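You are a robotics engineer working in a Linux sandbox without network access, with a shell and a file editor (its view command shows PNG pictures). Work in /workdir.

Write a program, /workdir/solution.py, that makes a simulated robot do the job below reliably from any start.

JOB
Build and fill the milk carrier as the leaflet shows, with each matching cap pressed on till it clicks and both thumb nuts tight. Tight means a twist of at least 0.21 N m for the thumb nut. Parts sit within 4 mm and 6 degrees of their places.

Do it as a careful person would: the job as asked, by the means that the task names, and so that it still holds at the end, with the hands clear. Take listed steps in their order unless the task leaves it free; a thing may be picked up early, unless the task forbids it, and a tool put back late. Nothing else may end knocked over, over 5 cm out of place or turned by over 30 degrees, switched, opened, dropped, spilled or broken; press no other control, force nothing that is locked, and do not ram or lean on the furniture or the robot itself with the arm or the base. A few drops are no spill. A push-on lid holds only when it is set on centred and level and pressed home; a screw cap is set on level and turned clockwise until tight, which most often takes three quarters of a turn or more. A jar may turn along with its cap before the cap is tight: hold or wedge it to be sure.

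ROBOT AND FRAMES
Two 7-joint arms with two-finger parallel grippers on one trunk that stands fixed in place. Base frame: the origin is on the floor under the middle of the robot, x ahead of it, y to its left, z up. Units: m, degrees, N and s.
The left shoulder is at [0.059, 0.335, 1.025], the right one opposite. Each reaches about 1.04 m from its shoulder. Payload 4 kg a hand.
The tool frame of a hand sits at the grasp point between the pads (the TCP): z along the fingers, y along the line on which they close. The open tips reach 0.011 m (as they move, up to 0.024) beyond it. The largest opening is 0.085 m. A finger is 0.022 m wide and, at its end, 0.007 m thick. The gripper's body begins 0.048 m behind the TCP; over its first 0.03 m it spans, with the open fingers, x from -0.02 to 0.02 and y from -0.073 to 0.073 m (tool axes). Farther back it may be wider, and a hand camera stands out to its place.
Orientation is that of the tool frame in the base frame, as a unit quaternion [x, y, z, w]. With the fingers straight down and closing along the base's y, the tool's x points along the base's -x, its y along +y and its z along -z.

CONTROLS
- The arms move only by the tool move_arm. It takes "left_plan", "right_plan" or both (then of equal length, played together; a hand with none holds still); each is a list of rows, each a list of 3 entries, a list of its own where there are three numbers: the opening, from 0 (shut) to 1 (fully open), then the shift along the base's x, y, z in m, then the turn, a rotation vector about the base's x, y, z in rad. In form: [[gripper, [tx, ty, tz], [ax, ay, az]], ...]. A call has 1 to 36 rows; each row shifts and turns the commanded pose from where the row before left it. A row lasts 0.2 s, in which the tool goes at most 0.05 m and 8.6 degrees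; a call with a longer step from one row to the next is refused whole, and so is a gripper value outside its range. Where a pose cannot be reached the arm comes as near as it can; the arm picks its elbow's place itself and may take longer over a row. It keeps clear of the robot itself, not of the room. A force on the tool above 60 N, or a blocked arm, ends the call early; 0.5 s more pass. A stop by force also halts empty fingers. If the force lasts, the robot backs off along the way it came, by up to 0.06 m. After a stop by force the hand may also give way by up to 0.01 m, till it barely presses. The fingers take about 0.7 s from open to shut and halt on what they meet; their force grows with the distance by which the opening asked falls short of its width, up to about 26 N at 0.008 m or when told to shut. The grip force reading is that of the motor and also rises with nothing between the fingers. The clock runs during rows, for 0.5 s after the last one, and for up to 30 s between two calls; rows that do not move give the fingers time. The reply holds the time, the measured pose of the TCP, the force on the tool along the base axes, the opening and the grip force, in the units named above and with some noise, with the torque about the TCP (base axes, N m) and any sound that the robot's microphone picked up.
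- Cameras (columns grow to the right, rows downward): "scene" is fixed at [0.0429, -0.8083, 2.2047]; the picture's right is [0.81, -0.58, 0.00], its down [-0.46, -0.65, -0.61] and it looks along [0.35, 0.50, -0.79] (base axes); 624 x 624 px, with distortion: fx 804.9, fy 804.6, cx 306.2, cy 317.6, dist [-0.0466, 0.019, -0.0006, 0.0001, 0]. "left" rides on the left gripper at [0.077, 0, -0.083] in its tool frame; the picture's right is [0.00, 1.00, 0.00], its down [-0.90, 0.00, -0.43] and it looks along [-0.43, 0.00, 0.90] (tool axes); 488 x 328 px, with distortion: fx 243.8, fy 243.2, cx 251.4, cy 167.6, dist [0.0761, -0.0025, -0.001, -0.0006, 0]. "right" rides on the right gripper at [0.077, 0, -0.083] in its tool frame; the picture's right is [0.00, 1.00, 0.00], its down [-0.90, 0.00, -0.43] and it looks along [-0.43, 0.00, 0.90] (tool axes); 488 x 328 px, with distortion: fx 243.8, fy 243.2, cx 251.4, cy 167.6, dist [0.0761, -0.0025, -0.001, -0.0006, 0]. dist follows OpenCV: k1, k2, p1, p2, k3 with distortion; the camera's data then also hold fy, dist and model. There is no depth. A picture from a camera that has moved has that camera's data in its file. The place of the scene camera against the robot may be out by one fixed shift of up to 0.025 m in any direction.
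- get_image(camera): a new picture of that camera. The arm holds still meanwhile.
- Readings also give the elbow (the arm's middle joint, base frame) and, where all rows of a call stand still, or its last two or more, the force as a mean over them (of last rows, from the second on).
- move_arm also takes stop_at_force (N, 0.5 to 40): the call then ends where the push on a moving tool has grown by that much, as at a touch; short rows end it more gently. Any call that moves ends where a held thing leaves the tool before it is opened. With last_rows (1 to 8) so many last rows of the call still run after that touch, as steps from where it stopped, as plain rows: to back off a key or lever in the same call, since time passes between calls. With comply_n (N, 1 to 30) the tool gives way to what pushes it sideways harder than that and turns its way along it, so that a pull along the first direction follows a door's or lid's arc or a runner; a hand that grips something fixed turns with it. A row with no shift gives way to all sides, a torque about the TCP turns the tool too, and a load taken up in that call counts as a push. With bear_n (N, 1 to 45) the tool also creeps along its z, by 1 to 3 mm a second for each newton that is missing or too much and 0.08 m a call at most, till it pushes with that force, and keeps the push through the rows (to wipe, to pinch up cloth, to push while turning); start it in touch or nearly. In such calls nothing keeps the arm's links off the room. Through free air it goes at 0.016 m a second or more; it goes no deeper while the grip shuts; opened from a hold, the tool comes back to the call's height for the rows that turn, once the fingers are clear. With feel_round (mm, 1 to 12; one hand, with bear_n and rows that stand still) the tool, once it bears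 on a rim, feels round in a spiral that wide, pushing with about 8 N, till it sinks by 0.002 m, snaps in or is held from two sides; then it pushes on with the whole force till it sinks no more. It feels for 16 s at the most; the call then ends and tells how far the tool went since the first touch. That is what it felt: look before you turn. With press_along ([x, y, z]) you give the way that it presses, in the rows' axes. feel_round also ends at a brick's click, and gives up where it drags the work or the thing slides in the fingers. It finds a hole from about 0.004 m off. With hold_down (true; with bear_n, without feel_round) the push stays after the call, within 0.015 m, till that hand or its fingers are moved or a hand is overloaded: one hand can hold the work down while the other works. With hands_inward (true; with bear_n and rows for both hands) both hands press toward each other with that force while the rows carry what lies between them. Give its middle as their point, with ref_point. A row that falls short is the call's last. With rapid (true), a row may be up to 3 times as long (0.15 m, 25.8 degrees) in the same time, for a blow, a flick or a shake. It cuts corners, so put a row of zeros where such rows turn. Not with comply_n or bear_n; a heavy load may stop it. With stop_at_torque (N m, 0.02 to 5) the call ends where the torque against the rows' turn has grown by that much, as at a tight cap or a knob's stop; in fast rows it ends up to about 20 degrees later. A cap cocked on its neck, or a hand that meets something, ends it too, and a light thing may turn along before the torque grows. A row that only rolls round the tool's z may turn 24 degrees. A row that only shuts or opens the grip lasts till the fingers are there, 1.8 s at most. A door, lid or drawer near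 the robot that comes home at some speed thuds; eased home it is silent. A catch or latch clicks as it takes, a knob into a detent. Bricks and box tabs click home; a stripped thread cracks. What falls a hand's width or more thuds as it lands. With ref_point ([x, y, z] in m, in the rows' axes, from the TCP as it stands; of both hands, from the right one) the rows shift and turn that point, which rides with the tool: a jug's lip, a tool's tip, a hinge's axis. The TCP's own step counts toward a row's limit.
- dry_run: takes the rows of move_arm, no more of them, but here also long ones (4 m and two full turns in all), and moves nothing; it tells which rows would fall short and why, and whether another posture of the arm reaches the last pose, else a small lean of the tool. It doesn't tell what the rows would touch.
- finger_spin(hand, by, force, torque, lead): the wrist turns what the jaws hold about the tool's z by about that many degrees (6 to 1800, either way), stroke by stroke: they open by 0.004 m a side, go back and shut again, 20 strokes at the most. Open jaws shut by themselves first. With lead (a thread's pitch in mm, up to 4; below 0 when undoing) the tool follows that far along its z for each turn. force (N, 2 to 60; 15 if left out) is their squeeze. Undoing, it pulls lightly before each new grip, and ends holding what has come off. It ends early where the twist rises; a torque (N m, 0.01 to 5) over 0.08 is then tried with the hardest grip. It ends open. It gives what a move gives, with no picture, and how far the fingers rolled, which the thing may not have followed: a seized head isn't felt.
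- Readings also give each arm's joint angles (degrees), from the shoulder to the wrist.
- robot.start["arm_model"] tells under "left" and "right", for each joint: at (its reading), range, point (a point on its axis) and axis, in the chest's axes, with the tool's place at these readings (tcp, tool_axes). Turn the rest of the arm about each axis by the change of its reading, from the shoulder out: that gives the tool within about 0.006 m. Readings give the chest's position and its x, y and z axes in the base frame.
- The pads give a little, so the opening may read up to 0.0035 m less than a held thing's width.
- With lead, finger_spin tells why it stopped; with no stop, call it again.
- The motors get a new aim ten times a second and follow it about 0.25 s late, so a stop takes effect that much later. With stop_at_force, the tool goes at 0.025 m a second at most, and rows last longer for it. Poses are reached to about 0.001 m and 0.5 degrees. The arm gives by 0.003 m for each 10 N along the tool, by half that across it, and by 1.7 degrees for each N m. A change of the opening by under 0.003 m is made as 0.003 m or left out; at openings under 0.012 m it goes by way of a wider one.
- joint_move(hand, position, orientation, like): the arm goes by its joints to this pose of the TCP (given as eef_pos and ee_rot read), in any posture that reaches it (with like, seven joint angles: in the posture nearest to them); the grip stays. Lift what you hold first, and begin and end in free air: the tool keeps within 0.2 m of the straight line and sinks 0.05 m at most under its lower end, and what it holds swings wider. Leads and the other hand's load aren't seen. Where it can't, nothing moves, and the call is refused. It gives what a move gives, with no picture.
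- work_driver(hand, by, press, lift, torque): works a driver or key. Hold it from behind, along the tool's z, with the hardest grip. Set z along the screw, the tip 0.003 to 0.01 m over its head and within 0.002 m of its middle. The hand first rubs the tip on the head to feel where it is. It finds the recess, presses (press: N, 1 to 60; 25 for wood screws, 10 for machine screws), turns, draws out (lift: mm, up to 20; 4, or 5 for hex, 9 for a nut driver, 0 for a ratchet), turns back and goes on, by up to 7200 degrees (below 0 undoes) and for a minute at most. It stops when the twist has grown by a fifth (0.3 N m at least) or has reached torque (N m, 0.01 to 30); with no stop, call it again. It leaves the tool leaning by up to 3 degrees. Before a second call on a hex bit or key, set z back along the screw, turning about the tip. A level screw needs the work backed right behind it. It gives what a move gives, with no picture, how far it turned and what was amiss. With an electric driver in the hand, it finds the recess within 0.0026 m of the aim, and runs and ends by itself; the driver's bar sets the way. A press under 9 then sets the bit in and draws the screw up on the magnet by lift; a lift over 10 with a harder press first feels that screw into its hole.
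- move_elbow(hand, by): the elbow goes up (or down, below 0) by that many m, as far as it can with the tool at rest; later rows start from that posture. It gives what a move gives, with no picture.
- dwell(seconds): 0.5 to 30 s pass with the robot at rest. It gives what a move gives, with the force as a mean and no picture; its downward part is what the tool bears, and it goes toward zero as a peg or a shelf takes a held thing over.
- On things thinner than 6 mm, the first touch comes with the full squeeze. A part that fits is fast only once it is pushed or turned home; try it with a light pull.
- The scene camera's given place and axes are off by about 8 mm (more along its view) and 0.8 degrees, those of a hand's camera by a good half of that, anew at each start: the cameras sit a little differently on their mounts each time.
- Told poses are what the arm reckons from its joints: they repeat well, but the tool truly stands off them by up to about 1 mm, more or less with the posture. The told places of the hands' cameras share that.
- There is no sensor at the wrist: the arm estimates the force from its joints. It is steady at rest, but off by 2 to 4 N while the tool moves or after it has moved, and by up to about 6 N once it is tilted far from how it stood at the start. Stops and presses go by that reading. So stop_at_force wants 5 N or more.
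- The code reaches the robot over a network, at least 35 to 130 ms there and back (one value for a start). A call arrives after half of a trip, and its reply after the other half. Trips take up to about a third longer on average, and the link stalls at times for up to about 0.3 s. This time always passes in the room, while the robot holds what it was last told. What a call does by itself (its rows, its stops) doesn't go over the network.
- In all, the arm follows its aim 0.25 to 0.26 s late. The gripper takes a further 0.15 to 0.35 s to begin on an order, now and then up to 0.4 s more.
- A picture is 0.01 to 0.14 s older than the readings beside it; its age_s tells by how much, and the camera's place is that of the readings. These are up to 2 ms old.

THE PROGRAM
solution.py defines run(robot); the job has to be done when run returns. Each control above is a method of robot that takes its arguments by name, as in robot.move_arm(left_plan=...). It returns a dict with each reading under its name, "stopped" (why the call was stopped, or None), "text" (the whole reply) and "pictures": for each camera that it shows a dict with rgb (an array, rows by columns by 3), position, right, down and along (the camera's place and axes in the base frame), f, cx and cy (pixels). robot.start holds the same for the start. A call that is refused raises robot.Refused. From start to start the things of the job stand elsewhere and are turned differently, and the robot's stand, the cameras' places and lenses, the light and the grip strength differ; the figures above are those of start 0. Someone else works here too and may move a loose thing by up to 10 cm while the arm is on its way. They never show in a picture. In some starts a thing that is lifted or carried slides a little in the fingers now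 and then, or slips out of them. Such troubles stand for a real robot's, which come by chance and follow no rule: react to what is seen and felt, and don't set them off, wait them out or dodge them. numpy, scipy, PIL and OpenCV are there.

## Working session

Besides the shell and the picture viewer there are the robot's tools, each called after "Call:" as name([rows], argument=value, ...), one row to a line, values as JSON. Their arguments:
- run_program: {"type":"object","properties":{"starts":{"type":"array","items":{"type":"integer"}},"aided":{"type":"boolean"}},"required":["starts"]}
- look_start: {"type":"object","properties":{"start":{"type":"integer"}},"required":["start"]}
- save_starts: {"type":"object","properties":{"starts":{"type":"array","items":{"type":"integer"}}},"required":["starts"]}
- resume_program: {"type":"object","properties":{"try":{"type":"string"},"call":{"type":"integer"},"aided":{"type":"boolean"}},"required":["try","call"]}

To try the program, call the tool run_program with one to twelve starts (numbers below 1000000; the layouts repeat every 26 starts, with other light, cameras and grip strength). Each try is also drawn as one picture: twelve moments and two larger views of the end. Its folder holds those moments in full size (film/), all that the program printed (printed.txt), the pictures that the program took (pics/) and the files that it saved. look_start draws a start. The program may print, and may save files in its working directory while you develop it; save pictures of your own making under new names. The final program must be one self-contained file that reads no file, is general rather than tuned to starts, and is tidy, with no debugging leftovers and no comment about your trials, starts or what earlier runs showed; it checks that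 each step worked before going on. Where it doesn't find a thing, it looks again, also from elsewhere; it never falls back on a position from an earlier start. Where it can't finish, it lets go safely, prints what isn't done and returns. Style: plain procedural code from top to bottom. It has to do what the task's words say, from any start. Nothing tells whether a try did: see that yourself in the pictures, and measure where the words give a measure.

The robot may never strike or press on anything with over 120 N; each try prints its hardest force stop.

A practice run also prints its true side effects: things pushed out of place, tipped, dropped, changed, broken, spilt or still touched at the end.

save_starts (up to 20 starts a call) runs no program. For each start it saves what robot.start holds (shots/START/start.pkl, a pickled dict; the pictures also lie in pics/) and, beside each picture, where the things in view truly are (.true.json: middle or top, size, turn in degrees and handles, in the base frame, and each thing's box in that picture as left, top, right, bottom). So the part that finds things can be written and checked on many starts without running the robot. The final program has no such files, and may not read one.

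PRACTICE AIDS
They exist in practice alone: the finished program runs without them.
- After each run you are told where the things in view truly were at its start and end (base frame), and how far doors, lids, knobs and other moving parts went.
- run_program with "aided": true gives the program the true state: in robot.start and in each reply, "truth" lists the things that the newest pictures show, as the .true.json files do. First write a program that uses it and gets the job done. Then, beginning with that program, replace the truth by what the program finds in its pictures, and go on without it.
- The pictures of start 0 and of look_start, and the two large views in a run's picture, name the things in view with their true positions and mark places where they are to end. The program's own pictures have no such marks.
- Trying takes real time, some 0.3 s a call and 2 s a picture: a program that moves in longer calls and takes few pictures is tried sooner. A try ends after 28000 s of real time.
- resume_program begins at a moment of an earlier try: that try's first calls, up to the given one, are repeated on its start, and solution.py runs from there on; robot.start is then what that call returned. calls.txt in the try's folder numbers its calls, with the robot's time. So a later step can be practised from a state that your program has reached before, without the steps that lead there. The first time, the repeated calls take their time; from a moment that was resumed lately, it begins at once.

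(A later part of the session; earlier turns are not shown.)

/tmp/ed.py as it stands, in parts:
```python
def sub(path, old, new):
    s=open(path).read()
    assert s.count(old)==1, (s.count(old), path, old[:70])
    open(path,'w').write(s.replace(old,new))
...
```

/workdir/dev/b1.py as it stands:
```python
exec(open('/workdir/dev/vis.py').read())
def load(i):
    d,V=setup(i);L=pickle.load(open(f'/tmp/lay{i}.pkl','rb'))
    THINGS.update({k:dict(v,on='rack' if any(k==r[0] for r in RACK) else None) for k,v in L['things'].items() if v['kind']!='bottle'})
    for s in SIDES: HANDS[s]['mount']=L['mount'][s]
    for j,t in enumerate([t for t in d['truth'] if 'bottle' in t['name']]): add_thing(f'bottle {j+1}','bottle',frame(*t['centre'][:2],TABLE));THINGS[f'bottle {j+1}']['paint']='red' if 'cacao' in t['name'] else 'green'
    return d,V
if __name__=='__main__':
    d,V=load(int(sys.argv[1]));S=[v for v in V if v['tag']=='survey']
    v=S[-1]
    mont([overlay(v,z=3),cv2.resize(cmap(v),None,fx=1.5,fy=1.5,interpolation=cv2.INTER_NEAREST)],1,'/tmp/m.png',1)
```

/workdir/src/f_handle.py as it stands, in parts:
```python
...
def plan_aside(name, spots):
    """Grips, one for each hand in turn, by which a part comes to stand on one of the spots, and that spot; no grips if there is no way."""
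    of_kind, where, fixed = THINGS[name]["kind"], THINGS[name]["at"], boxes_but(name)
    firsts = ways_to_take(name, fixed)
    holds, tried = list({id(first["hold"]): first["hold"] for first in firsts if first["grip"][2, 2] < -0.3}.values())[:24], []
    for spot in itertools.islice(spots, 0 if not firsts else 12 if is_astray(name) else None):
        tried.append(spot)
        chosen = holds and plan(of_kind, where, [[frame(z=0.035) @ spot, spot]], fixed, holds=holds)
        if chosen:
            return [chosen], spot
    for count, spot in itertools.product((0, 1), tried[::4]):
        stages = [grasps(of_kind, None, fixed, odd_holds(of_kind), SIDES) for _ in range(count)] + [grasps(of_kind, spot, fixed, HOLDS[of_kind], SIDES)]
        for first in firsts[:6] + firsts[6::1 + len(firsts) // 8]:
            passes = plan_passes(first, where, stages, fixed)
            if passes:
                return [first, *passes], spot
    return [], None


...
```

```bash
cd /workdir && python3 - <<'EOF'
exec(open('/workdir/dev/ed.py').read())
sub(F, "            return [chosen], spot\n", "            return [chosen], chosen[\"way\"][-1]\n")
EOF
cat dev/sim3.py; cat dev/sim2.sh; cat dev/inject.py; cat dev/hooks.py; cat dev/wrapper.py; cat dev/make.py
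```

```text
# odd poses in the kinematic sim: python3 dev/sim3.py first step count [kinds]
import sys;A3=sys.argv[1:];sys.argv=['x','-'];exec(open('/workdir/dev/sim.py').read())
import copy
ORDER=['end board','long divider','side board','short divider','block','bottle','cap','bar','nut']
def fast_forward(kind,rng):
    g=working_place();set_frame('floor',g)
    for n in loose_things():
        if gaps(boxes_of([n])[None],finished(g))[0]<0.005: THINGS[n]['at']=free_spots(n,finished(g))[0]
    for step in steps():
        k,seat=step[:2];paint=step[2] if len(step)>2 else None;base=step[3] if len(step)>3 else 'floor'
        names=[n for n in named(k) if THINGS[n]['on']!='floor' and THINGS[n].get('paint')==paint]
        if k==kind and (rng.random()<0.5 or sum(THINGS[n]['on']!='floor' for n in named(k))==1): return names[0],step
        THINGS[names[0]].update(at=THINGS[base]['at']@seat,on='floor')
def drop(name,rng):
    k=THINGS[name]['kind'];a=THINGS[name]['at'][:2,3];b=THINGS['floor']['at'][:2,3];T=np.linalg.inv(THINGS['table']['at'])
    tilts={'cap':[(180,0)],'nut':[(180,0),(180,0),(38,0)],'block':[(90,0),(90,0),(0,90)],'bottle':[(90,0)],'bar':[(90,0)]}.get(k,[(90,0),(-90,0)])
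    tilt=np.array(tilts[rng.integers(len(tilts))])*DEG;yaw0=yaw_of(THINGS[name]['at'])
    for j in range(3000):
        p=a+(b-a)*rng.random()+rng.normal(size=2)*(0.03+j*0.00003);yaw=yaw0+rng.normal()*0.5 if k not in LOOSE or k=='bar' else rng.uniform(0,6.28)
        F=frame(*p,0,yaw,tilt)@np.linalg.inv(heart_of(name))
        for h,sup in ((TABLE,None),(TABLE+0.016,'floor'),(TABLE+0.018,'rack')):
            F[2,3]+=h-lowest_of(F@model_of(name)['boxes'])
            if sup and clear_of(np.array([[*p,h-0.005]]),boxes_of([sup])[:1])[0]>-0.004: continue
            if gaps((frame(z=0.001)@F@model_of(name)['boxes'])[None],boxes_but(name))[0]>0.0005 and placed(T,[*p,0])[0]>0.04:
                THINGS[name].update(at=F,on=None,doubts=1);return f"{r3(tilt/DEG,0)} {sup}"
r3=lambda x,n=1:np.round(np.asarray(x,float),n).tolist()
wrap('hand_over',lambda n,t:NOTES.append(f"HO{t['side'][0]}z{(t['meeting'][2,3]-TABLE)*100:.0f}"))
for j in ([int(a) for a in A3[0].split(',') if a] if ',' in A3[0] else range(int(A3[0]),int(A3[2]),int(A3[1]))):
    rng=np.random.default_rng(j);kind=ORDER[j%9];i=(j*7+j//9)%26;start(i);name,step=fast_forward(kind,rng);how=drop(name,rng);NOTES.clear();t=time.process_time();res='ok'
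    try: seat_part(*step)
    except Trouble as e:
        res=f'TROUBLE {e} {[f.name for f in traceback.extract_tb(sys.exc_info()[2])][-3:]}';pickle.dump((THINGS,name),open(f'/tmp/simfail{j}.pkl','wb'))
    print(j,'L',i,name,how,res,f"{time.process_time()-t:.0f}s",' '.join(dict.fromkeys(NOTES)),flush=True)
#!/bin/bash
cd /workdir; export OMP_NUM_THREADS=1
python3 dev/sim.py 0 2 $@ > /tmp/s0.txt 2>&1 &
python3 dev/sim.py 1 2 $@ > /tmp/s1.txt 2>&1
wait
cat /tmp/s0.txt /tmp/s1.txt | sort -n | cut -c1-420 | tail -40
# deliberate releases during carries, to practise the recovery
INJ={'due':False}
def release_on(side,path,rows):
    hand=HANDS[side];rows=min(rows,len(path)-1);full=np.vstack([hand['aim'],path[:rows+3]]);plan_=rows_for(side,full)
    w=max(hand['hold'].width+0.005,0.0125)
    for r in plan_[rows-1:]: r[0]=w/WIDEST
    take_reply(STATE['robot'].move_arm(**{side+'_plan':plan_}));hand['aim']=read_pose(side);name=hand['holds']
    THINGS[name]['at']=frame_of(full[min(rows+1,len(full)-1)])@hand['grip'];hand['holds']=None;hand['opening']=w
    raise Dropped(name,side)
_follow=follow
def follow(side,path):
    if INJ['due'] and HANDS[side]['holds']:
        INJ['due']=False;release_on(side,path,int(INJDICE.integers(3,13)))
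    return _follow(side,path)
INJDICE=np.random.default_rng(0)
def seed_from(robot):
    global INJDICE
    INJDICE=np.random.default_rng(int(abs(robot.start['pictures']['scene']['position'][0])*1e6))
# development hooks, exec'd after src in the same namespace
import time,pickle,os,sys,traceback
np.set_printoptions(precision=4,suppress=True,linewidth=200)
LOG=open('log.txt','w',buffering=1)
MINWALL=[9];CALLS=[0];PICS=[0];VIEWS=[]
def log(*a): print(f"[{CALLS[0]} t{STATE['reply'].get('clock',0):.0f} p{PICS[0]}]",*a,file=LOG)
def r3(x,n=1): return np.round(np.asarray(x,float),n).tolist()
def fr(f): return f"{r3(f[:3,3]*1000)} rot{r3(Rotation.from_matrix(f[:3,:3]).as_rotvec()/DEG)}"
class Spy:
    def __init__(s,r): s._r=r;s.start=r.start;s.Refused=r.Refused
    def __getattr__(s,n):
        f=getattr(s._r,n)
        def g(**k):
            t=time.time();rep=f(**k);CALLS[0]+=1
            if n=='get_image': PICS[0]+=1
            elif n=='dry_run': pass
            else:
                opts={a:b for a,b in k.items() if 'plan' not in a};sides=[h for h in SIDES if h+'_plan' in k or k.get('hand')==h]
                extra={a:b for a,b in rep.items() if not a.startswith(('left','right','chest')) and a not in('text','pictures','truth','clock','stopped')}
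                for h in sides:
                    w=''
                    if 'table' in THINGS: w=-placed(np.linalg.inv(THINGS['table']['at']),rep[h+'_elbow'])[1];MINWALL[0]=min(MINWALL[0],w);w=f"wall {w:.2f}"
                    print(f"   [{CALLS[0]} t{rep['clock']:.0f}] {n} {h} {len(k.get(h+'_plan',[]))} {opts} pos{r3(np.array(rep[h+'_eef_pos'])*1000)} F{r3(rep[h+'_ft_force'])} op{rep[h+'_opening']*1000:.1f} j{[round(a) for a in rep[h+'_joint angles']]} ez{rep[h+'_elbow'][2]:.2f} {w} {(rep['stopped'] or '')[:75]} {({a:b for a,b in extra.items() if not a.startswith('stopped')}) or ''}",file=LOG)
            if 'truth' in rep: STATE['truth']=rep['truth']
            return rep
        return g
def overlay(v,names=None,z=2):
    im=cv2.resize(np.clip(v['image'][:,:,::-1]*1.2,0,255).astype(np.uint8),None,fx=z,fy=z,interpolation=cv2.INTER_CUBIC)
    for n in names or THINGS:
        s=trace(v,n,0.001)
        if not s: continue
        pl,w=peaks(s,np.zeros(len(s['pixels'])),1.5)
        for p,a,b in zip(s['pixels'],pl,w):
            cv2.circle(im,tuple((((p+.5)*z-.5)*16).astype(int).tolist()),14,(0,255,0) if b>.3 and abs(a)<.8 else (255,0,255),-1,cv2.LINE_AA,4)
    return im
def state(full=False):
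    import copy
    return copy.deepcopy({'things':THINGS,'hands':{s:dict(h,hold=h['hold'] and tuple(h['hold'])) for s,h in HANDS.items()},'state':{k:v for k,v in STATE.items() if k not in('robot','reply') and (full or k!='survey')},'calls':CALLS[0],'pics':PICS[0]})
def checkpoint(tag=''):
    os.makedirs('ck',exist_ok=True);pickle.dump(state(True),open(f'ck/{CALLS[0]}.pkl','wb'));log('CHECKPOINT',CALLS[0],tag)
def restore(robot,path):
    c=pickle.load(open(path,'rb'));STATE.clear();STATE.update(c['state'],robot=robot,reply=robot.start);THINGS.clear();THINGS.update(c['things']);HANDS.update({s:dict(h,hold=h.get('hold') and Hold(*h['hold'])) for s,h in c['hands'].items()});CALLS[0]=c['calls'];PICS[0]=c['pics'];STATE.setdefault('misses',0);[t.setdefault('doubts',0) for t in THINGS.values()]
_snap=snap
def snap(camera):
    v=_snap(camera);v['n']=PICS[0];os.makedirs('v',exist_ok=True)
    pickle.dump((dict(v,image=v['image'].astype(np.uint8)),state()),open(f"v/{PICS[0]}.pkl",'wb'));return v
def wrap(name,before=None,after=None):
    if name not in globals(): return
    f=globals()[name]
    def g(*a,**k):
        c=before(*a,**k) if before else None;t=time.process_time()
        r=f(*a,**k)
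        if after: after(r,c,time.process_time()-t,*a,**k)
        return r
    globals()[name]=g
def _al(r,c,t,name,views,span,*a,**k):
    if a and len(a[0])==1: return
    if name!='trial' and len(views)<4 and STATE.get('ceiling')==CRUISE: log('align',name,[v.get('n') for v in views],span,'share %.2f'%r[0],'sig',r3(r[1]*1000,2),'d',fr(np.linalg.inv(c)@THINGS[name]['at']))
wrap('align',lambda name,*a,**k:THINGS[name]['at'].copy(),_al)
wrap('search',None,lambda r,c,t,k,n,*a,**kw:log('search',k,n,[r3(w[:2,3]*1000,0) for w in r],'%.1fs'%t))
wrap('plan',None,lambda r,c,t,n,*a,**kw:CPU.update(plan=CPU.get('plan',0)+t))
STATE.setdefault('misses',0)
CPU={}
wrap('take',lambda n,r:log('TAKE',n,r['side'],round(r['merit']*1000,1),'grip',fr(r['grip']),'to',fr(r['way'][-1]) if 'way' in r else 'pass'),lambda r,*a:log('took',r))
wrap('set_aside',lambda n,*a,**k:log('SET ASIDE',n),lambda *a,**k:checkpoint_here('aside'))
wrap('find_again',lambda n,*a:log('FIND AGAIN',n))
wrap('shift_floor',lambda g:log('SLIDE',fr(g)))
wrap('route',None,lambda r,c,t,*a:log('route %.1fs'%t) if t>1.5 else 0)
wrap('calibrate',None,lambda r,c,t,*a:log('mounts',[r3(HANDS[s]['mount']*1000) for s in SIDES]))
def truth_errors():
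    out=[]
    for t in STATE.get('truth',STATE['robot'].start.get('truth',[])):
        for key,k in (('floor','floor'),('end b','end board'),('side b','side board'),('long','long divider'),('short','short divider'),('block','block'),('bottle','bottle'),('bar','bar'),('nut','nut')):
            if key in t['name']:
                c=[(placed(T['at'],[0,0.003 if k=='end board' else 0,0])[:2]-t['centre'][:2])*1000 for T in THINGS.values() if T['kind']==k]
                out.append(round(float(min(np.linalg.norm(c,axis=1))),1) if c else None)
    return out

def checkpoint_here(tag=''):
    take_reply(STATE['robot'].dwell(seconds=0.5));checkpoint(tag)
def guarded(f,*a):
    try: f(*a);return True
    except Exception:
        print('CRASH',traceback.format_exc()[-80:]);open("trace.txt","a").write(traceback.format_exc())
        try: checkpoint_here('failed');snap('scene')
        except Exception: pass
wrap('seat_part',lambda k,s,*a:log('SEAT',k,fr(s)),lambda r,c,t,k,*a:checkpoint_here('seated '+k))
wrap('lower',None,lambda r,c,t,side,seat,*a:log('part',fr(np.linalg.inv(seat)@held_at(side))))
wrap('steer',None,lambda r,c,t,side,w:log('steered',fr(np.linalg.inv(w)@held_at(side))))

def _ll(r,c,t,side,view):
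    d=np.linalg.inv(c)@HANDS[side]['grip']
    if np.abs(d-np.eye(4)).max()>1e-6: log('SLID',HANDS[side]['holds'],fr(d))
wrap('look_at_load',lambda side,v:HANDS[side]['grip'].copy(),_ll)

def _rec(name,side):
    log('DROPPED',name,fr(THINGS[name]['at']),'floor',fr(THINGS['floor']['at']),STATE['reply'].get('heard'));print('DROP',name,CALLS[0],'z',round((THINGS[name]['at'][2,3]-TABLE)*1000));checkpoint_here('dropped');snap('scene')
wrap('recover',_rec)
wrap('withdraw',lambda *a:(log('WITHDRAW'),print('WD',CALLS[0])))
wrap('find_again',lambda n,*a:print('FA',n,CALLS[0]))
MERIT=[0]
wrap('likeliest',None,lambda r,*a:MERIT.__setitem__(0,r[1]))
def _lf(r,c,t,n,m,rad):
    log('LOOKED',n,r,'merit %.2f'%MERIT[0],fr(THINGS[n]['at']),'views',c+1,PICS[0],'%.0fs'%t);pickle.dump((n,c+1,PICS[0],m,None),open(f'set{c+1}.pkl','wb'))
    at=THINGS[n]['at'];print('LF',n,CALLS[0],'%.2f'%MERIT[0],f"tilt{np.degrees(np.arccos(np.clip(at[2,2],-1,1))):.0f} z{(lowest_of(boxes_of([n]))-TABLE)*1000:.0f}" if r else 'none')
wrap('look_for',lambda *a:PICS[0],_lf)
wrap('hand_over',lambda n,t:log('HAND OVER',n,t['side'],'at',fr(t['meeting']),'grip',fr(t['grip'])),lambda r,c,t,n,*a:(log('handed',r),print('HO',r,CALLS[0])))
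wrap('plan_aside',None,lambda r,c,t,n,*a:log('plan aside',n,[g['side'] for g in r[0]],'%.0fs'%t))
wrap('close_on',None,lambda r,*a:r or print('MISS',CALLS[0]))
def crashlog(name):
    f=globals()[name]
    def g(*a):
        try: return f(*a)
        except Trouble: raise
        except Exception as e:
            if type(e).__name__!='Enough': print('CRASH',CALLS[0],repr(e)[:90]);open('trace.txt','a').write(traceback.format_exc());checkpoint('crash')
            raise
    globals()[name]=g
for _n in ('survey','make_room','build','clear_hands','complete'): crashlog(_n)
wrap('put_down',lambda s,w:log('PUT DOWN',fr(w)))
wrap('survey',None,lambda *a:checkpoint_here('survey'))
wrap('make_room',None,lambda *a:checkpoint_here('room'))
wrap('tighten',None,lambda r,c,t,n:log('TIGHT',n))
def _tr(s,*a):
    Exception.__init__(s,*a)
    if type(s) in (Trouble,Blocked):
        print('TROUBLE',CALLS[0],str(a[0])[:70]);log('TROUBLE',a[0]);open('trace.txt','a').write(''.join(traceback.format_stack()[-14:]));checkpoint('trouble')
Trouble.__init__=_tr
_run=run
def run(robot):
    robot=Spy(robot)
    if robot.start.get('clock',0)>1:
        begin(robot);restore(robot,open('/workdir/dev/resume.txt').read().strip());globals()['begin']=lambda r:None
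        STATE.setdefault('clicks',0);STATE.setdefault('wall',THINGS['table']['at'])
        _ch=clear_hands
        def first(): globals()['clear_hands']=_ch
        globals()['clear_hands']=first
        if len(members('floor'))>1: globals()['make_room']=lambda:None
    guarded(_run,robot)
    print(CALLS,PICS,round(time.process_time()),'wall',round(MINWALL[0],2))
import sys,glob,re
parts=[open(f).read().strip('\n') for f in sorted(glob.glob('/workdir/src/*.py'))]
text='\n\n\n'.join(parts)+'\n'
if len(sys.argv)>1:
    text+='\n\n'+open('/workdir/dev/hooks.py').read()+'\n'+open('/workdir/dev/wrapper.py').read()
    for extra in sys.argv[2:]: text+='\n'+open(extra).read()
open('/workdir/solution.py','w').write(text)
print(len(text.splitlines()),'lines')
```

```bash
cd /workdir && cat src/c_wvision2.py
```

```text
# ---------------------------------------------------------------- finding a thing however it lies

OUTLOOKS = unit(DICE.normal(size=(400, 3)))


def rays_of(view, pixels):
    fx, fy, cx, cy, *lens = view["lens"]
    flat = cv2.undistortPoints(np.reshape(pixels, (-1, 1, 2)).astype(float), np.array([[fx, 0, cx], [0, fy, cy], [0, 0, 1]]), np.array(lens))
    return unit(np.dstack([flat, np.ones((len(flat), 1))]) @ eye_of(view)[:3, :3].T).reshape(*np.shape(pixels)[:-1], 3)


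def with_depths(view, boxes):
    """The view with each pixel's distance to the nearest of these boxes or of the fingers."""
    eye, rays = eye_of(view)[:3, 3], rays_of(view, np.indices(view["image"].shape[1::-1]).T[::2, ::2])
    depths = np.full(rays.shape[:2], 9.0)
    for inverse in np.linalg.inv(np.concatenate([boxes, view["hand"]])):
        start, step = placed(inverse, eye), rays @ inverse[:3, :3].T + 1e-12
        near, far = ((-np.sign(step) - start) / step).max(2), ((np.sign(step) - start) / step).min(2)
        depths = np.where((0 < near) & (near < far), np.minimum(depths, near), depths)
    return dict(view, depths=cv2.erode(depths, np.ones((2, 2))))


def in_sight(view, points):
    """The pixels of points, and whether they lie in the picture with nothing known in front of them."""
    pixels, inside = project(view, points)
    pixels = np.where(inside[..., None], pixels, 0)
    u, v = np.moveaxis((pixels / 2).astype(int), -1, 0)
    return pixels, inside & (np.linalg.norm(points - eye_of(view)[:3, 3], axis=-1) < view["depths"][v, u] + 0.005)


def on_edges(view, points, along):
    """How well points lie on edges of the picture that run along their directions, and whether they are in sight."""
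    pixels, seen = in_sight(view, points)
    tangent = unit(project(view, points + 0.001 * along)[0] - pixels)
    return edge_strength(view, pixels, tangent[..., ::-1] * [-1, 1]), seen


def has_colour(view, points, tint):
    pixels, seen = in_sight(view, points)
    u, v = np.moveaxis((pixels + 0.5).astype(int), -1, 0)
    return seen & ((colour_map(view)[v, u] & abs(tint) > 0) == (tint > 0)), seen


def lines_in(view):
    """The rays to the two ends of each straight edge in a picture, other than those of the fingers."""
    large = cv2.resize(view["image"], None, fx=2, fy=2, interpolation=cv2.INTER_CUBIC)
    found = [cv2.createLineSegmentDetector().detect(np.clip(16 * np.sqrt(np.abs(large[..., k])), 0, 255).astype(np.uint8))[0] for k in (0, 2)]
    ends = np.concatenate([np.zeros((0, 2, 2))] + [lines.reshape(-1, 2, 2) for lines in found if lines is not None]) / 2 - 0.25
    u, v = (ends.mean(1) / 2).astype(int).T
    return rays_of(view, ends[(np.linalg.norm(ends[:, 0] - ends[:, 1], axis=1) > 10) & (view["depths"][v, u] > 0.135)])


def spans(rays, sights):
    """Whether each sight runs between the two rays that go with it."""
    return (sights[..., None, :] * rays).sum(-1).min(-1) > (rays[..., 0, :] * rays[..., 1, :]).sum(-1)


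def stray_edges(views, middle, radius, known):
    """The straight edges in space that several views show around a place and that lie on nothing known, best first.

    Any two lines from two views may make an edge; the best edges use up the lines that show them.
    """
    lines = [lines_in(view) for view in views]
    rays, eyes = np.concatenate(lines), np.repeat([eye_of(view)[:3, 3] for view in views], list(map(len, lines)), axis=0)
    planes, pairs, ends = unit(np.cross(rays[:, 0], rays[:, 1])), [], []
    for i in range(len(rays)):
        reaches = (planes * (eyes - eyes[i])).sum(1)[:, None] / (planes @ rays[i].T + 1e-12)
        edges = eyes[i] + reaches[..., None] * rays[i]
        good = (np.abs(planes @ planes[i]) < 0.985) & (reaches.min(1) > 0.05) & spans(rays, unit(edges.mean(1) - eyes))
        good &= (np.linalg.norm(edges - middle, axis=2).max(1) < radius + 0.1) & (edges[..., 2].min(1) > TABLE - 0.004)
        pairs += [(i, j) for j in np.flatnonzero(good)]
        ends.extend(edges[good])
    pairs, ends = np.reshape(pairs, (-1, 2)).astype(int), np.reshape(ends, (-1, 2, 3))
    steps = ends[:, 1:] - ends[:, :1]
    points = ends[:, :1] + np.linspace(0.05, 0.95, 9)[:, None] * steps
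    looks = (on_edges(view, points, unit(steps)) for view in views)
    merit = (sum(((match - 0.3) * seen).mean(1) for match, seen in looks) - 0.8) * np.linalg.norm(steps[:, 0], axis=1) ** 0.5
    order, kept = np.argsort(-merit)[:np.sum(merit > 0)], []
    while len(order) and len(kept) < 40:
        sights = unit(ends[order[0]] - eyes[:, None])
        in_plane = np.abs(rays @ unit(np.cross(sights[:, 0], sights[:, 1]))[..., None]).max((1, 2)) < 0.005
        used = in_plane & spans(sights, unit(rays.sum(1)))
        if np.median(clear_of(points[order[0]], known)) > 0.003:
            kept.append(ends[order[0]])
        order = order[1:][~used[pairs[order[1:]]].any(1)]
    return kept


def frames_on_edges(model, edges):
    """Frames that put a thing's edge on one of these, and a face next to it through another one, or else level or upright."""
    rows, found = model["edges"], [NOTHING]
    own = np.tile(np.eye(4), (4, len(rows), 1, 1))
    for k, (sign, face) in enumerate(itertools.product((-1, 1), (6, 9))):
        along, normal = sign * rows[:, 3:6], rows[:, face:face + 3]
        own[k, :, :3] = np.stack([along, np.cross(normal, along), normal, rows[:, :3]], -1)
    own = own.reshape(-1, 4, 4)
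    beside = [(edge, edge + 0.013 * unit(np.cross(edge[1] - edge[0], [0, 0, s]))) for edge in edges[:8] for s in (-1, 1)]
    for first, second in [*itertools.permutations(edges, 2), *beside, *((edge, edge - [0, 0, 0.013]) for edge in edges[:8])]:
        along, between_them = unit(first[1] - first[0]), second - first.mean(0)
        normal = np.cross(along, between_them)
        normal = normal[np.argmax(np.linalg.norm(normal, axis=1))]
        if np.linalg.norm(normal) > 0.012 and np.abs(between_them @ unit(normal)).max() < 0.004:
            for normal in (unit(normal), -unit(normal)):
                pair = np.eye(4)
                pair[:3] = np.column_stack([along, np.cross(normal, along), normal, first.mean(0)])
                ends = own[:, :3] @ np.linalg.inv(pair) @ np.vstack([np.vstack([first, second]).T, np.ones(4)])
                fits = ((ends > rows[:, :3].min(0)[:, None] - 0.003) & (ends < rows[:, :3].max(0)[:, None] + 0.003)).all((1, 2))
                found.append(pair @ np.linalg.inv(own[fits]) if normal[2] > -0.3 else NOTHING)
    return np.concatenate(found)


def dyes_of(name):
    return [(colours(THINGS[name]["paint"]) if tint == PAINT else tint, np.array(points)) for tint, points in DYES[THINGS[name]["kind"]]]


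def heart_of(name):
    return frame(*dyes_of(name)[0][1].mean(0))


def coloured_points(name, views, middle, radius, step):
    """The points over the table around a place, outside all known things, that have a thing's colour in the views."""
    points = np.mgrid[-radius:radius:step, -radius:radius:step, 0.006:0.22:step].reshape(3, -1).T + [*middle[:2], TABLE]
    points = points[(placed(np.linalg.inv(THINGS["table"]["at"]), points)[:, :2] * [1, -1]).min(1) > -0.01]
    hits, shown = np.sum([has_colour(view, points, dyes_of(name)[0][0]) for view in views], axis=0)
    points = points[(hits > 1) & (hits > 0.6 * shown)]
    return points[clear_of(points, boxes_but(name)) > 0.001]


def coloured_patches(name, views, middle):
    """Up to three places on the table at which the views show a thing's colour on something unknown, the nearest ones first."""
    points = coloured_points(name, [with_depths(view, boxes_but(name)) for view in views], middle, 0.7, 0.008)
    points, places = points[points[:, 2] < TABLE + 0.05], []
    counts = cKDTree(points).query_ball_point(points, 0.016, return_length=True)
    merit = np.minimum(counts, 12) / (0.3 + np.linalg.norm(points - middle, axis=1))
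    for point in points[np.argsort(-merit)]:
        if len(places) < 3 and all(np.linalg.norm(point - place) > 0.09 for place in places):
            places.append(point)
    return places


def frames_on_colour(name, points):
    """Frames, turned at random, that put a thing's coloured skin at some of the points."""
    if not len(points):
        return NOTHING
    frames = random_frames(DICE.choice(points, 20000))
    frames[:, :3, 3:] -= frames[:, :3, :3] @ DICE.choice(dyes_of(name)[0][1], len(frames))[..., None]
    return frames


def levelled(name, frames, ups):
    """The frames turned about the thing's heart, so that these directions in it point up."""
    axes = np.cross(unit(ups), frames[:, 2, :3])
    turn = np.tile(np.eye(4), (len(frames), 1, 1))
    turn[:, :3, :3] = Rotation.from_rotvec(unit(axes) * np.arcsin(np.linalg.norm(axes, axis=1, keepdims=True))).as_matrix()
    return frames @ heart_of(name) @ turn @ np.linalg.inv(heart_of(name))


def laid_down(name, frames):
    """The frames with the thing turned onto its nearest face and set on the table."""
    ups = frames[:, 2, :3]
    frames = levelled(name, frames, ups * (np.abs(ups) == np.abs(ups).max(1, keepdims=True)))
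    frames[:, 2, 3] += TABLE - lowest_of(frames[:, None] @ model_of(name)["boxes"])
    return frames


def marks_of(name, count):
    """So many of a thing's edge points and its coloured points, each set with a table of the outlooks from which the thing doesn't hide them."""
    def exposed(points):
        return np.array([~hidden(eye, points, model["boxes"], 0.005) for eye in 0.3 * OUTLOOKS + heart_of(name)[:3, 3]])

    model = model_of(name)
    rows = model["edges"][np.linspace(0, len(model["edges"]) - 1, min(count, len(model["edges"]))).astype(int)]
    return rows, exposed(rows[:, :3]), [(tint, points, exposed(points)) for tint, points in dyes_of(name)]


def likeness(name, views, frames, marks):
    """For each frame, by how much the edges and colours that the views show of the thing outweigh those that are missing."""
    rows, exposed, dyes = marks
    axes, merit = frames[:, :3, :3].transpose(0, 2, 1), np.zeros(len(frames))
    points, along, first, second = (rows[:, k:k + 3] @ axes for k in (0, 3, 6, 9))
    points += frames[:, None, :3, 3]
    for view in views:
        eye = eye_of(view)[:3, 3]
        outlook = np.argmax((axes @ (eye - (frames @ heart_of(name))[:, :3, 3])[..., None])[..., 0] @ OUTLOOKS.T, axis=1)
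        first_shows, second_shows = (first * (eye - points)).sum(2) > 0, (second * (eye - points)).sum(2) > 0
        shows = np.where((rows[:, 6:9] * rows[:, 9:12]).sum(1) < 0.87, first_shows | second_shows, first_shows ^ second_shows)
        match, seen = on_edges(view, points, along)
        merit += ((match - 0.25) * (shows & seen & exposed[outlook])).mean(1)
        for tint, dyed, bare in dyes:
            hits, seen = has_colour(view, dyed @ axes + frames[:, None, :3, 3], tint)
            merit += 0.4 * ((hits - 0.8 * seen) * bare[outlook]).mean(1)
    return merit / len(views)


def unrest(name, frames):
    """By how much a thing at each frame would hang in the air, or else be inside another one without having fallen into its place.

    It may have pushed other loose things aside.
    """
    boxes = frames[:, None] @ model_of(name)["boxes"]
    steps = np.linalg.inv(THINGS[name]["at"]) @ frames
    fallen = (np.linalg.norm(steps[:, :2, 3], axis=1) < 0.005) & (steps[:, 2, 2] > 0.99)
    yielding = [each for each in loose_things() if model_of(each) is not model_of(name)]
    inside = np.min([gaps(boxes, boxes_but(name, "rack", "floor", *yielding)), gaps(boxes, boxes_of(["rack", "floor"])) + 0.015,
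                     np.maximum(gaps(boxes, boxes_of(yielding)), -0.004)], axis=0)
    return np.maximum(gaps(boxes, boxes_but(name)), -inside * ~fallen)


def likeliest(name, views, frames):
    """The likeliest frame for a thing, bred from these by keeping the best ones, flipping them and stirring them."""
    points = model_of(name)["edges"][:, :3]
    heart, size, few, many = heart_of(name), np.ptp(points, axis=0).max() / 2, marks_of(name, 50), marks_of(name, 250)
    flips = np.array([frame(), frame(tilt=(np.pi, 0)), frame(tilt=(0, np.pi)), frame(yaw=np.pi), frame(tilt=(np.pi / 2, 0))])
    for spread in (0.004, 0.003, 0.002, 0.0015, 0.001, 0.001, 0.0007, 0.0005, 0):
        merit = np.concatenate([likeness(name, views, some, few if len(frames) > 10000 else many) for some in np.array_split(frames, 1 + len(frames) // 1000)])
        best = np.argsort(-merit)[:1500]
        frames, merit = frames[best], merit[best] - 12 * np.maximum(unrest(name, frames[best]) - 0.002 - spread, 0)
        if not spread:
            return frames[np.argmax(merit)], merit.max()
        order = np.argsort(-merit)
        cells = np.round(((frames[order] @ heart)[:, :3] * [size * bool(model_of(name)["symmetry"]), 0, size, 1]).reshape(-1, 12) / 0.004)
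        frames = frames[order[np.sort(np.unique(cells, axis=0, return_index=True)[1])][:int(20 + 30000 * spread)]]
        stirs = np.tile(np.eye(4), (len(frames), 24, 1, 1))
        stirs[..., :3, :3] = Rotation.from_rotvec(DICE.normal(size=(len(frames) * 24, 3)) * spread / size).as_matrix().reshape(-1, 24, 3, 3)
        stirs[..., :3, 3] = DICE.normal(size=(len(frames), 24, 3)) * spread / 2
        stirs[:, :len(flips)] = flips
        frames = (frames[:, None] @ heart @ stirs @ np.linalg.inv(heart)).reshape(-1, 4, 4)


def settle(name, views):
    """Fit a thing to its edges every way, and lay it level where it very nearly is."""
    model = model_of(name)
    size = np.ptp(model["edges"][:, :3], axis=0).max() / 2
    align(name, views, 0.001, np.diag([1, 1, 1, 1 / size, 1 / size, 1 / size])[:6 if model["symmetry"] else 5])
    where = THINGS[name]["at"][None]
    THINGS[name]["at"] = levelled(name, where, where[:, 2, :3] * (np.abs(where[:, 2, :3]) > 0.04 + 0.002 / size))[0]
    height = lowest_of(boxes_of([name])) - TABLE
    if height < 0.003:
        THINGS[name]["at"] = frame(z=-height) @ THINGS[name]["at"]
    if THINGS[name]["kind"] == "bar" and THINGS[name]["at"][2, 2] < 0:
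        THINGS[name]["at"] = THINGS[name]["at"] @ frame(z=0.016, tilt=(np.pi, 0))
    align(name, views, 0.001)


def examine(name, views, middle, radius):
    """Look for a part around a place, however it lies. Returns whether the views show it."""
    known = boxes_but(name)
    views = [with_depths(view, known) for view in views]
    frames = np.array([frame(z=-depth) @ THINGS[name]["at"] for depth in np.arange(0, 0.2, 0.002)])
    if model_of(name)["symmetry"]:
        frames = np.concatenate([frames, frames_on_edges(model_of(name), stray_edges(views, middle, radius, known))])
    if THINGS[name]["kind"] in ("block", "bottle", "cap", "nut"):
        frames = np.concatenate([frames, frames_on_colour(name, coloured_points(name, views, middle, radius, 0.005))])
    where, merit = likeliest(name, views, np.concatenate([frames, laid_down(name, frames)]))
    if merit > 0.08:
        THINGS[name].update(at=where, on=None)
        settle(name, views)
    return merit > 0.08
```

```bash
cd /workdir && export OMP_NUM_THREADS=1 && (timeout 500 python3 dev/sim3.py 3,5,13, > /tmp/a.txt 2>&1 &) ; timeout 400 python3 dev/sim.py 15 7 2>&1 | cut -c1-300; sleep 5; cat /tmp/a.txt
```

```text
15 ok 40s lr2.2 A:bottle2 | HIGH:longdivider
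22 ok 42s lr2.3 | HIGH:longdivider HIGH:sideboard2
3 L 21 short divider 1 [90.0, 0.0] rack ok 29s A:shortdivider1 A1:shortdivider2 low-5:short divider 1 HOrz10 HOlz8
5 L 9 bottle 4 [90.0, 0.0] None ok 12s A:bottle4 HIGH:bottle4
13 L 14 block 2 [90.0, 0.0] None ok 15s A:block2 low-0:block 2 HOrz23 HIGH:block2
```

```bash
cd /workdir && python3 dev/make.py dev && cp -r src bak/src_033
```

```text
2633 lines
```

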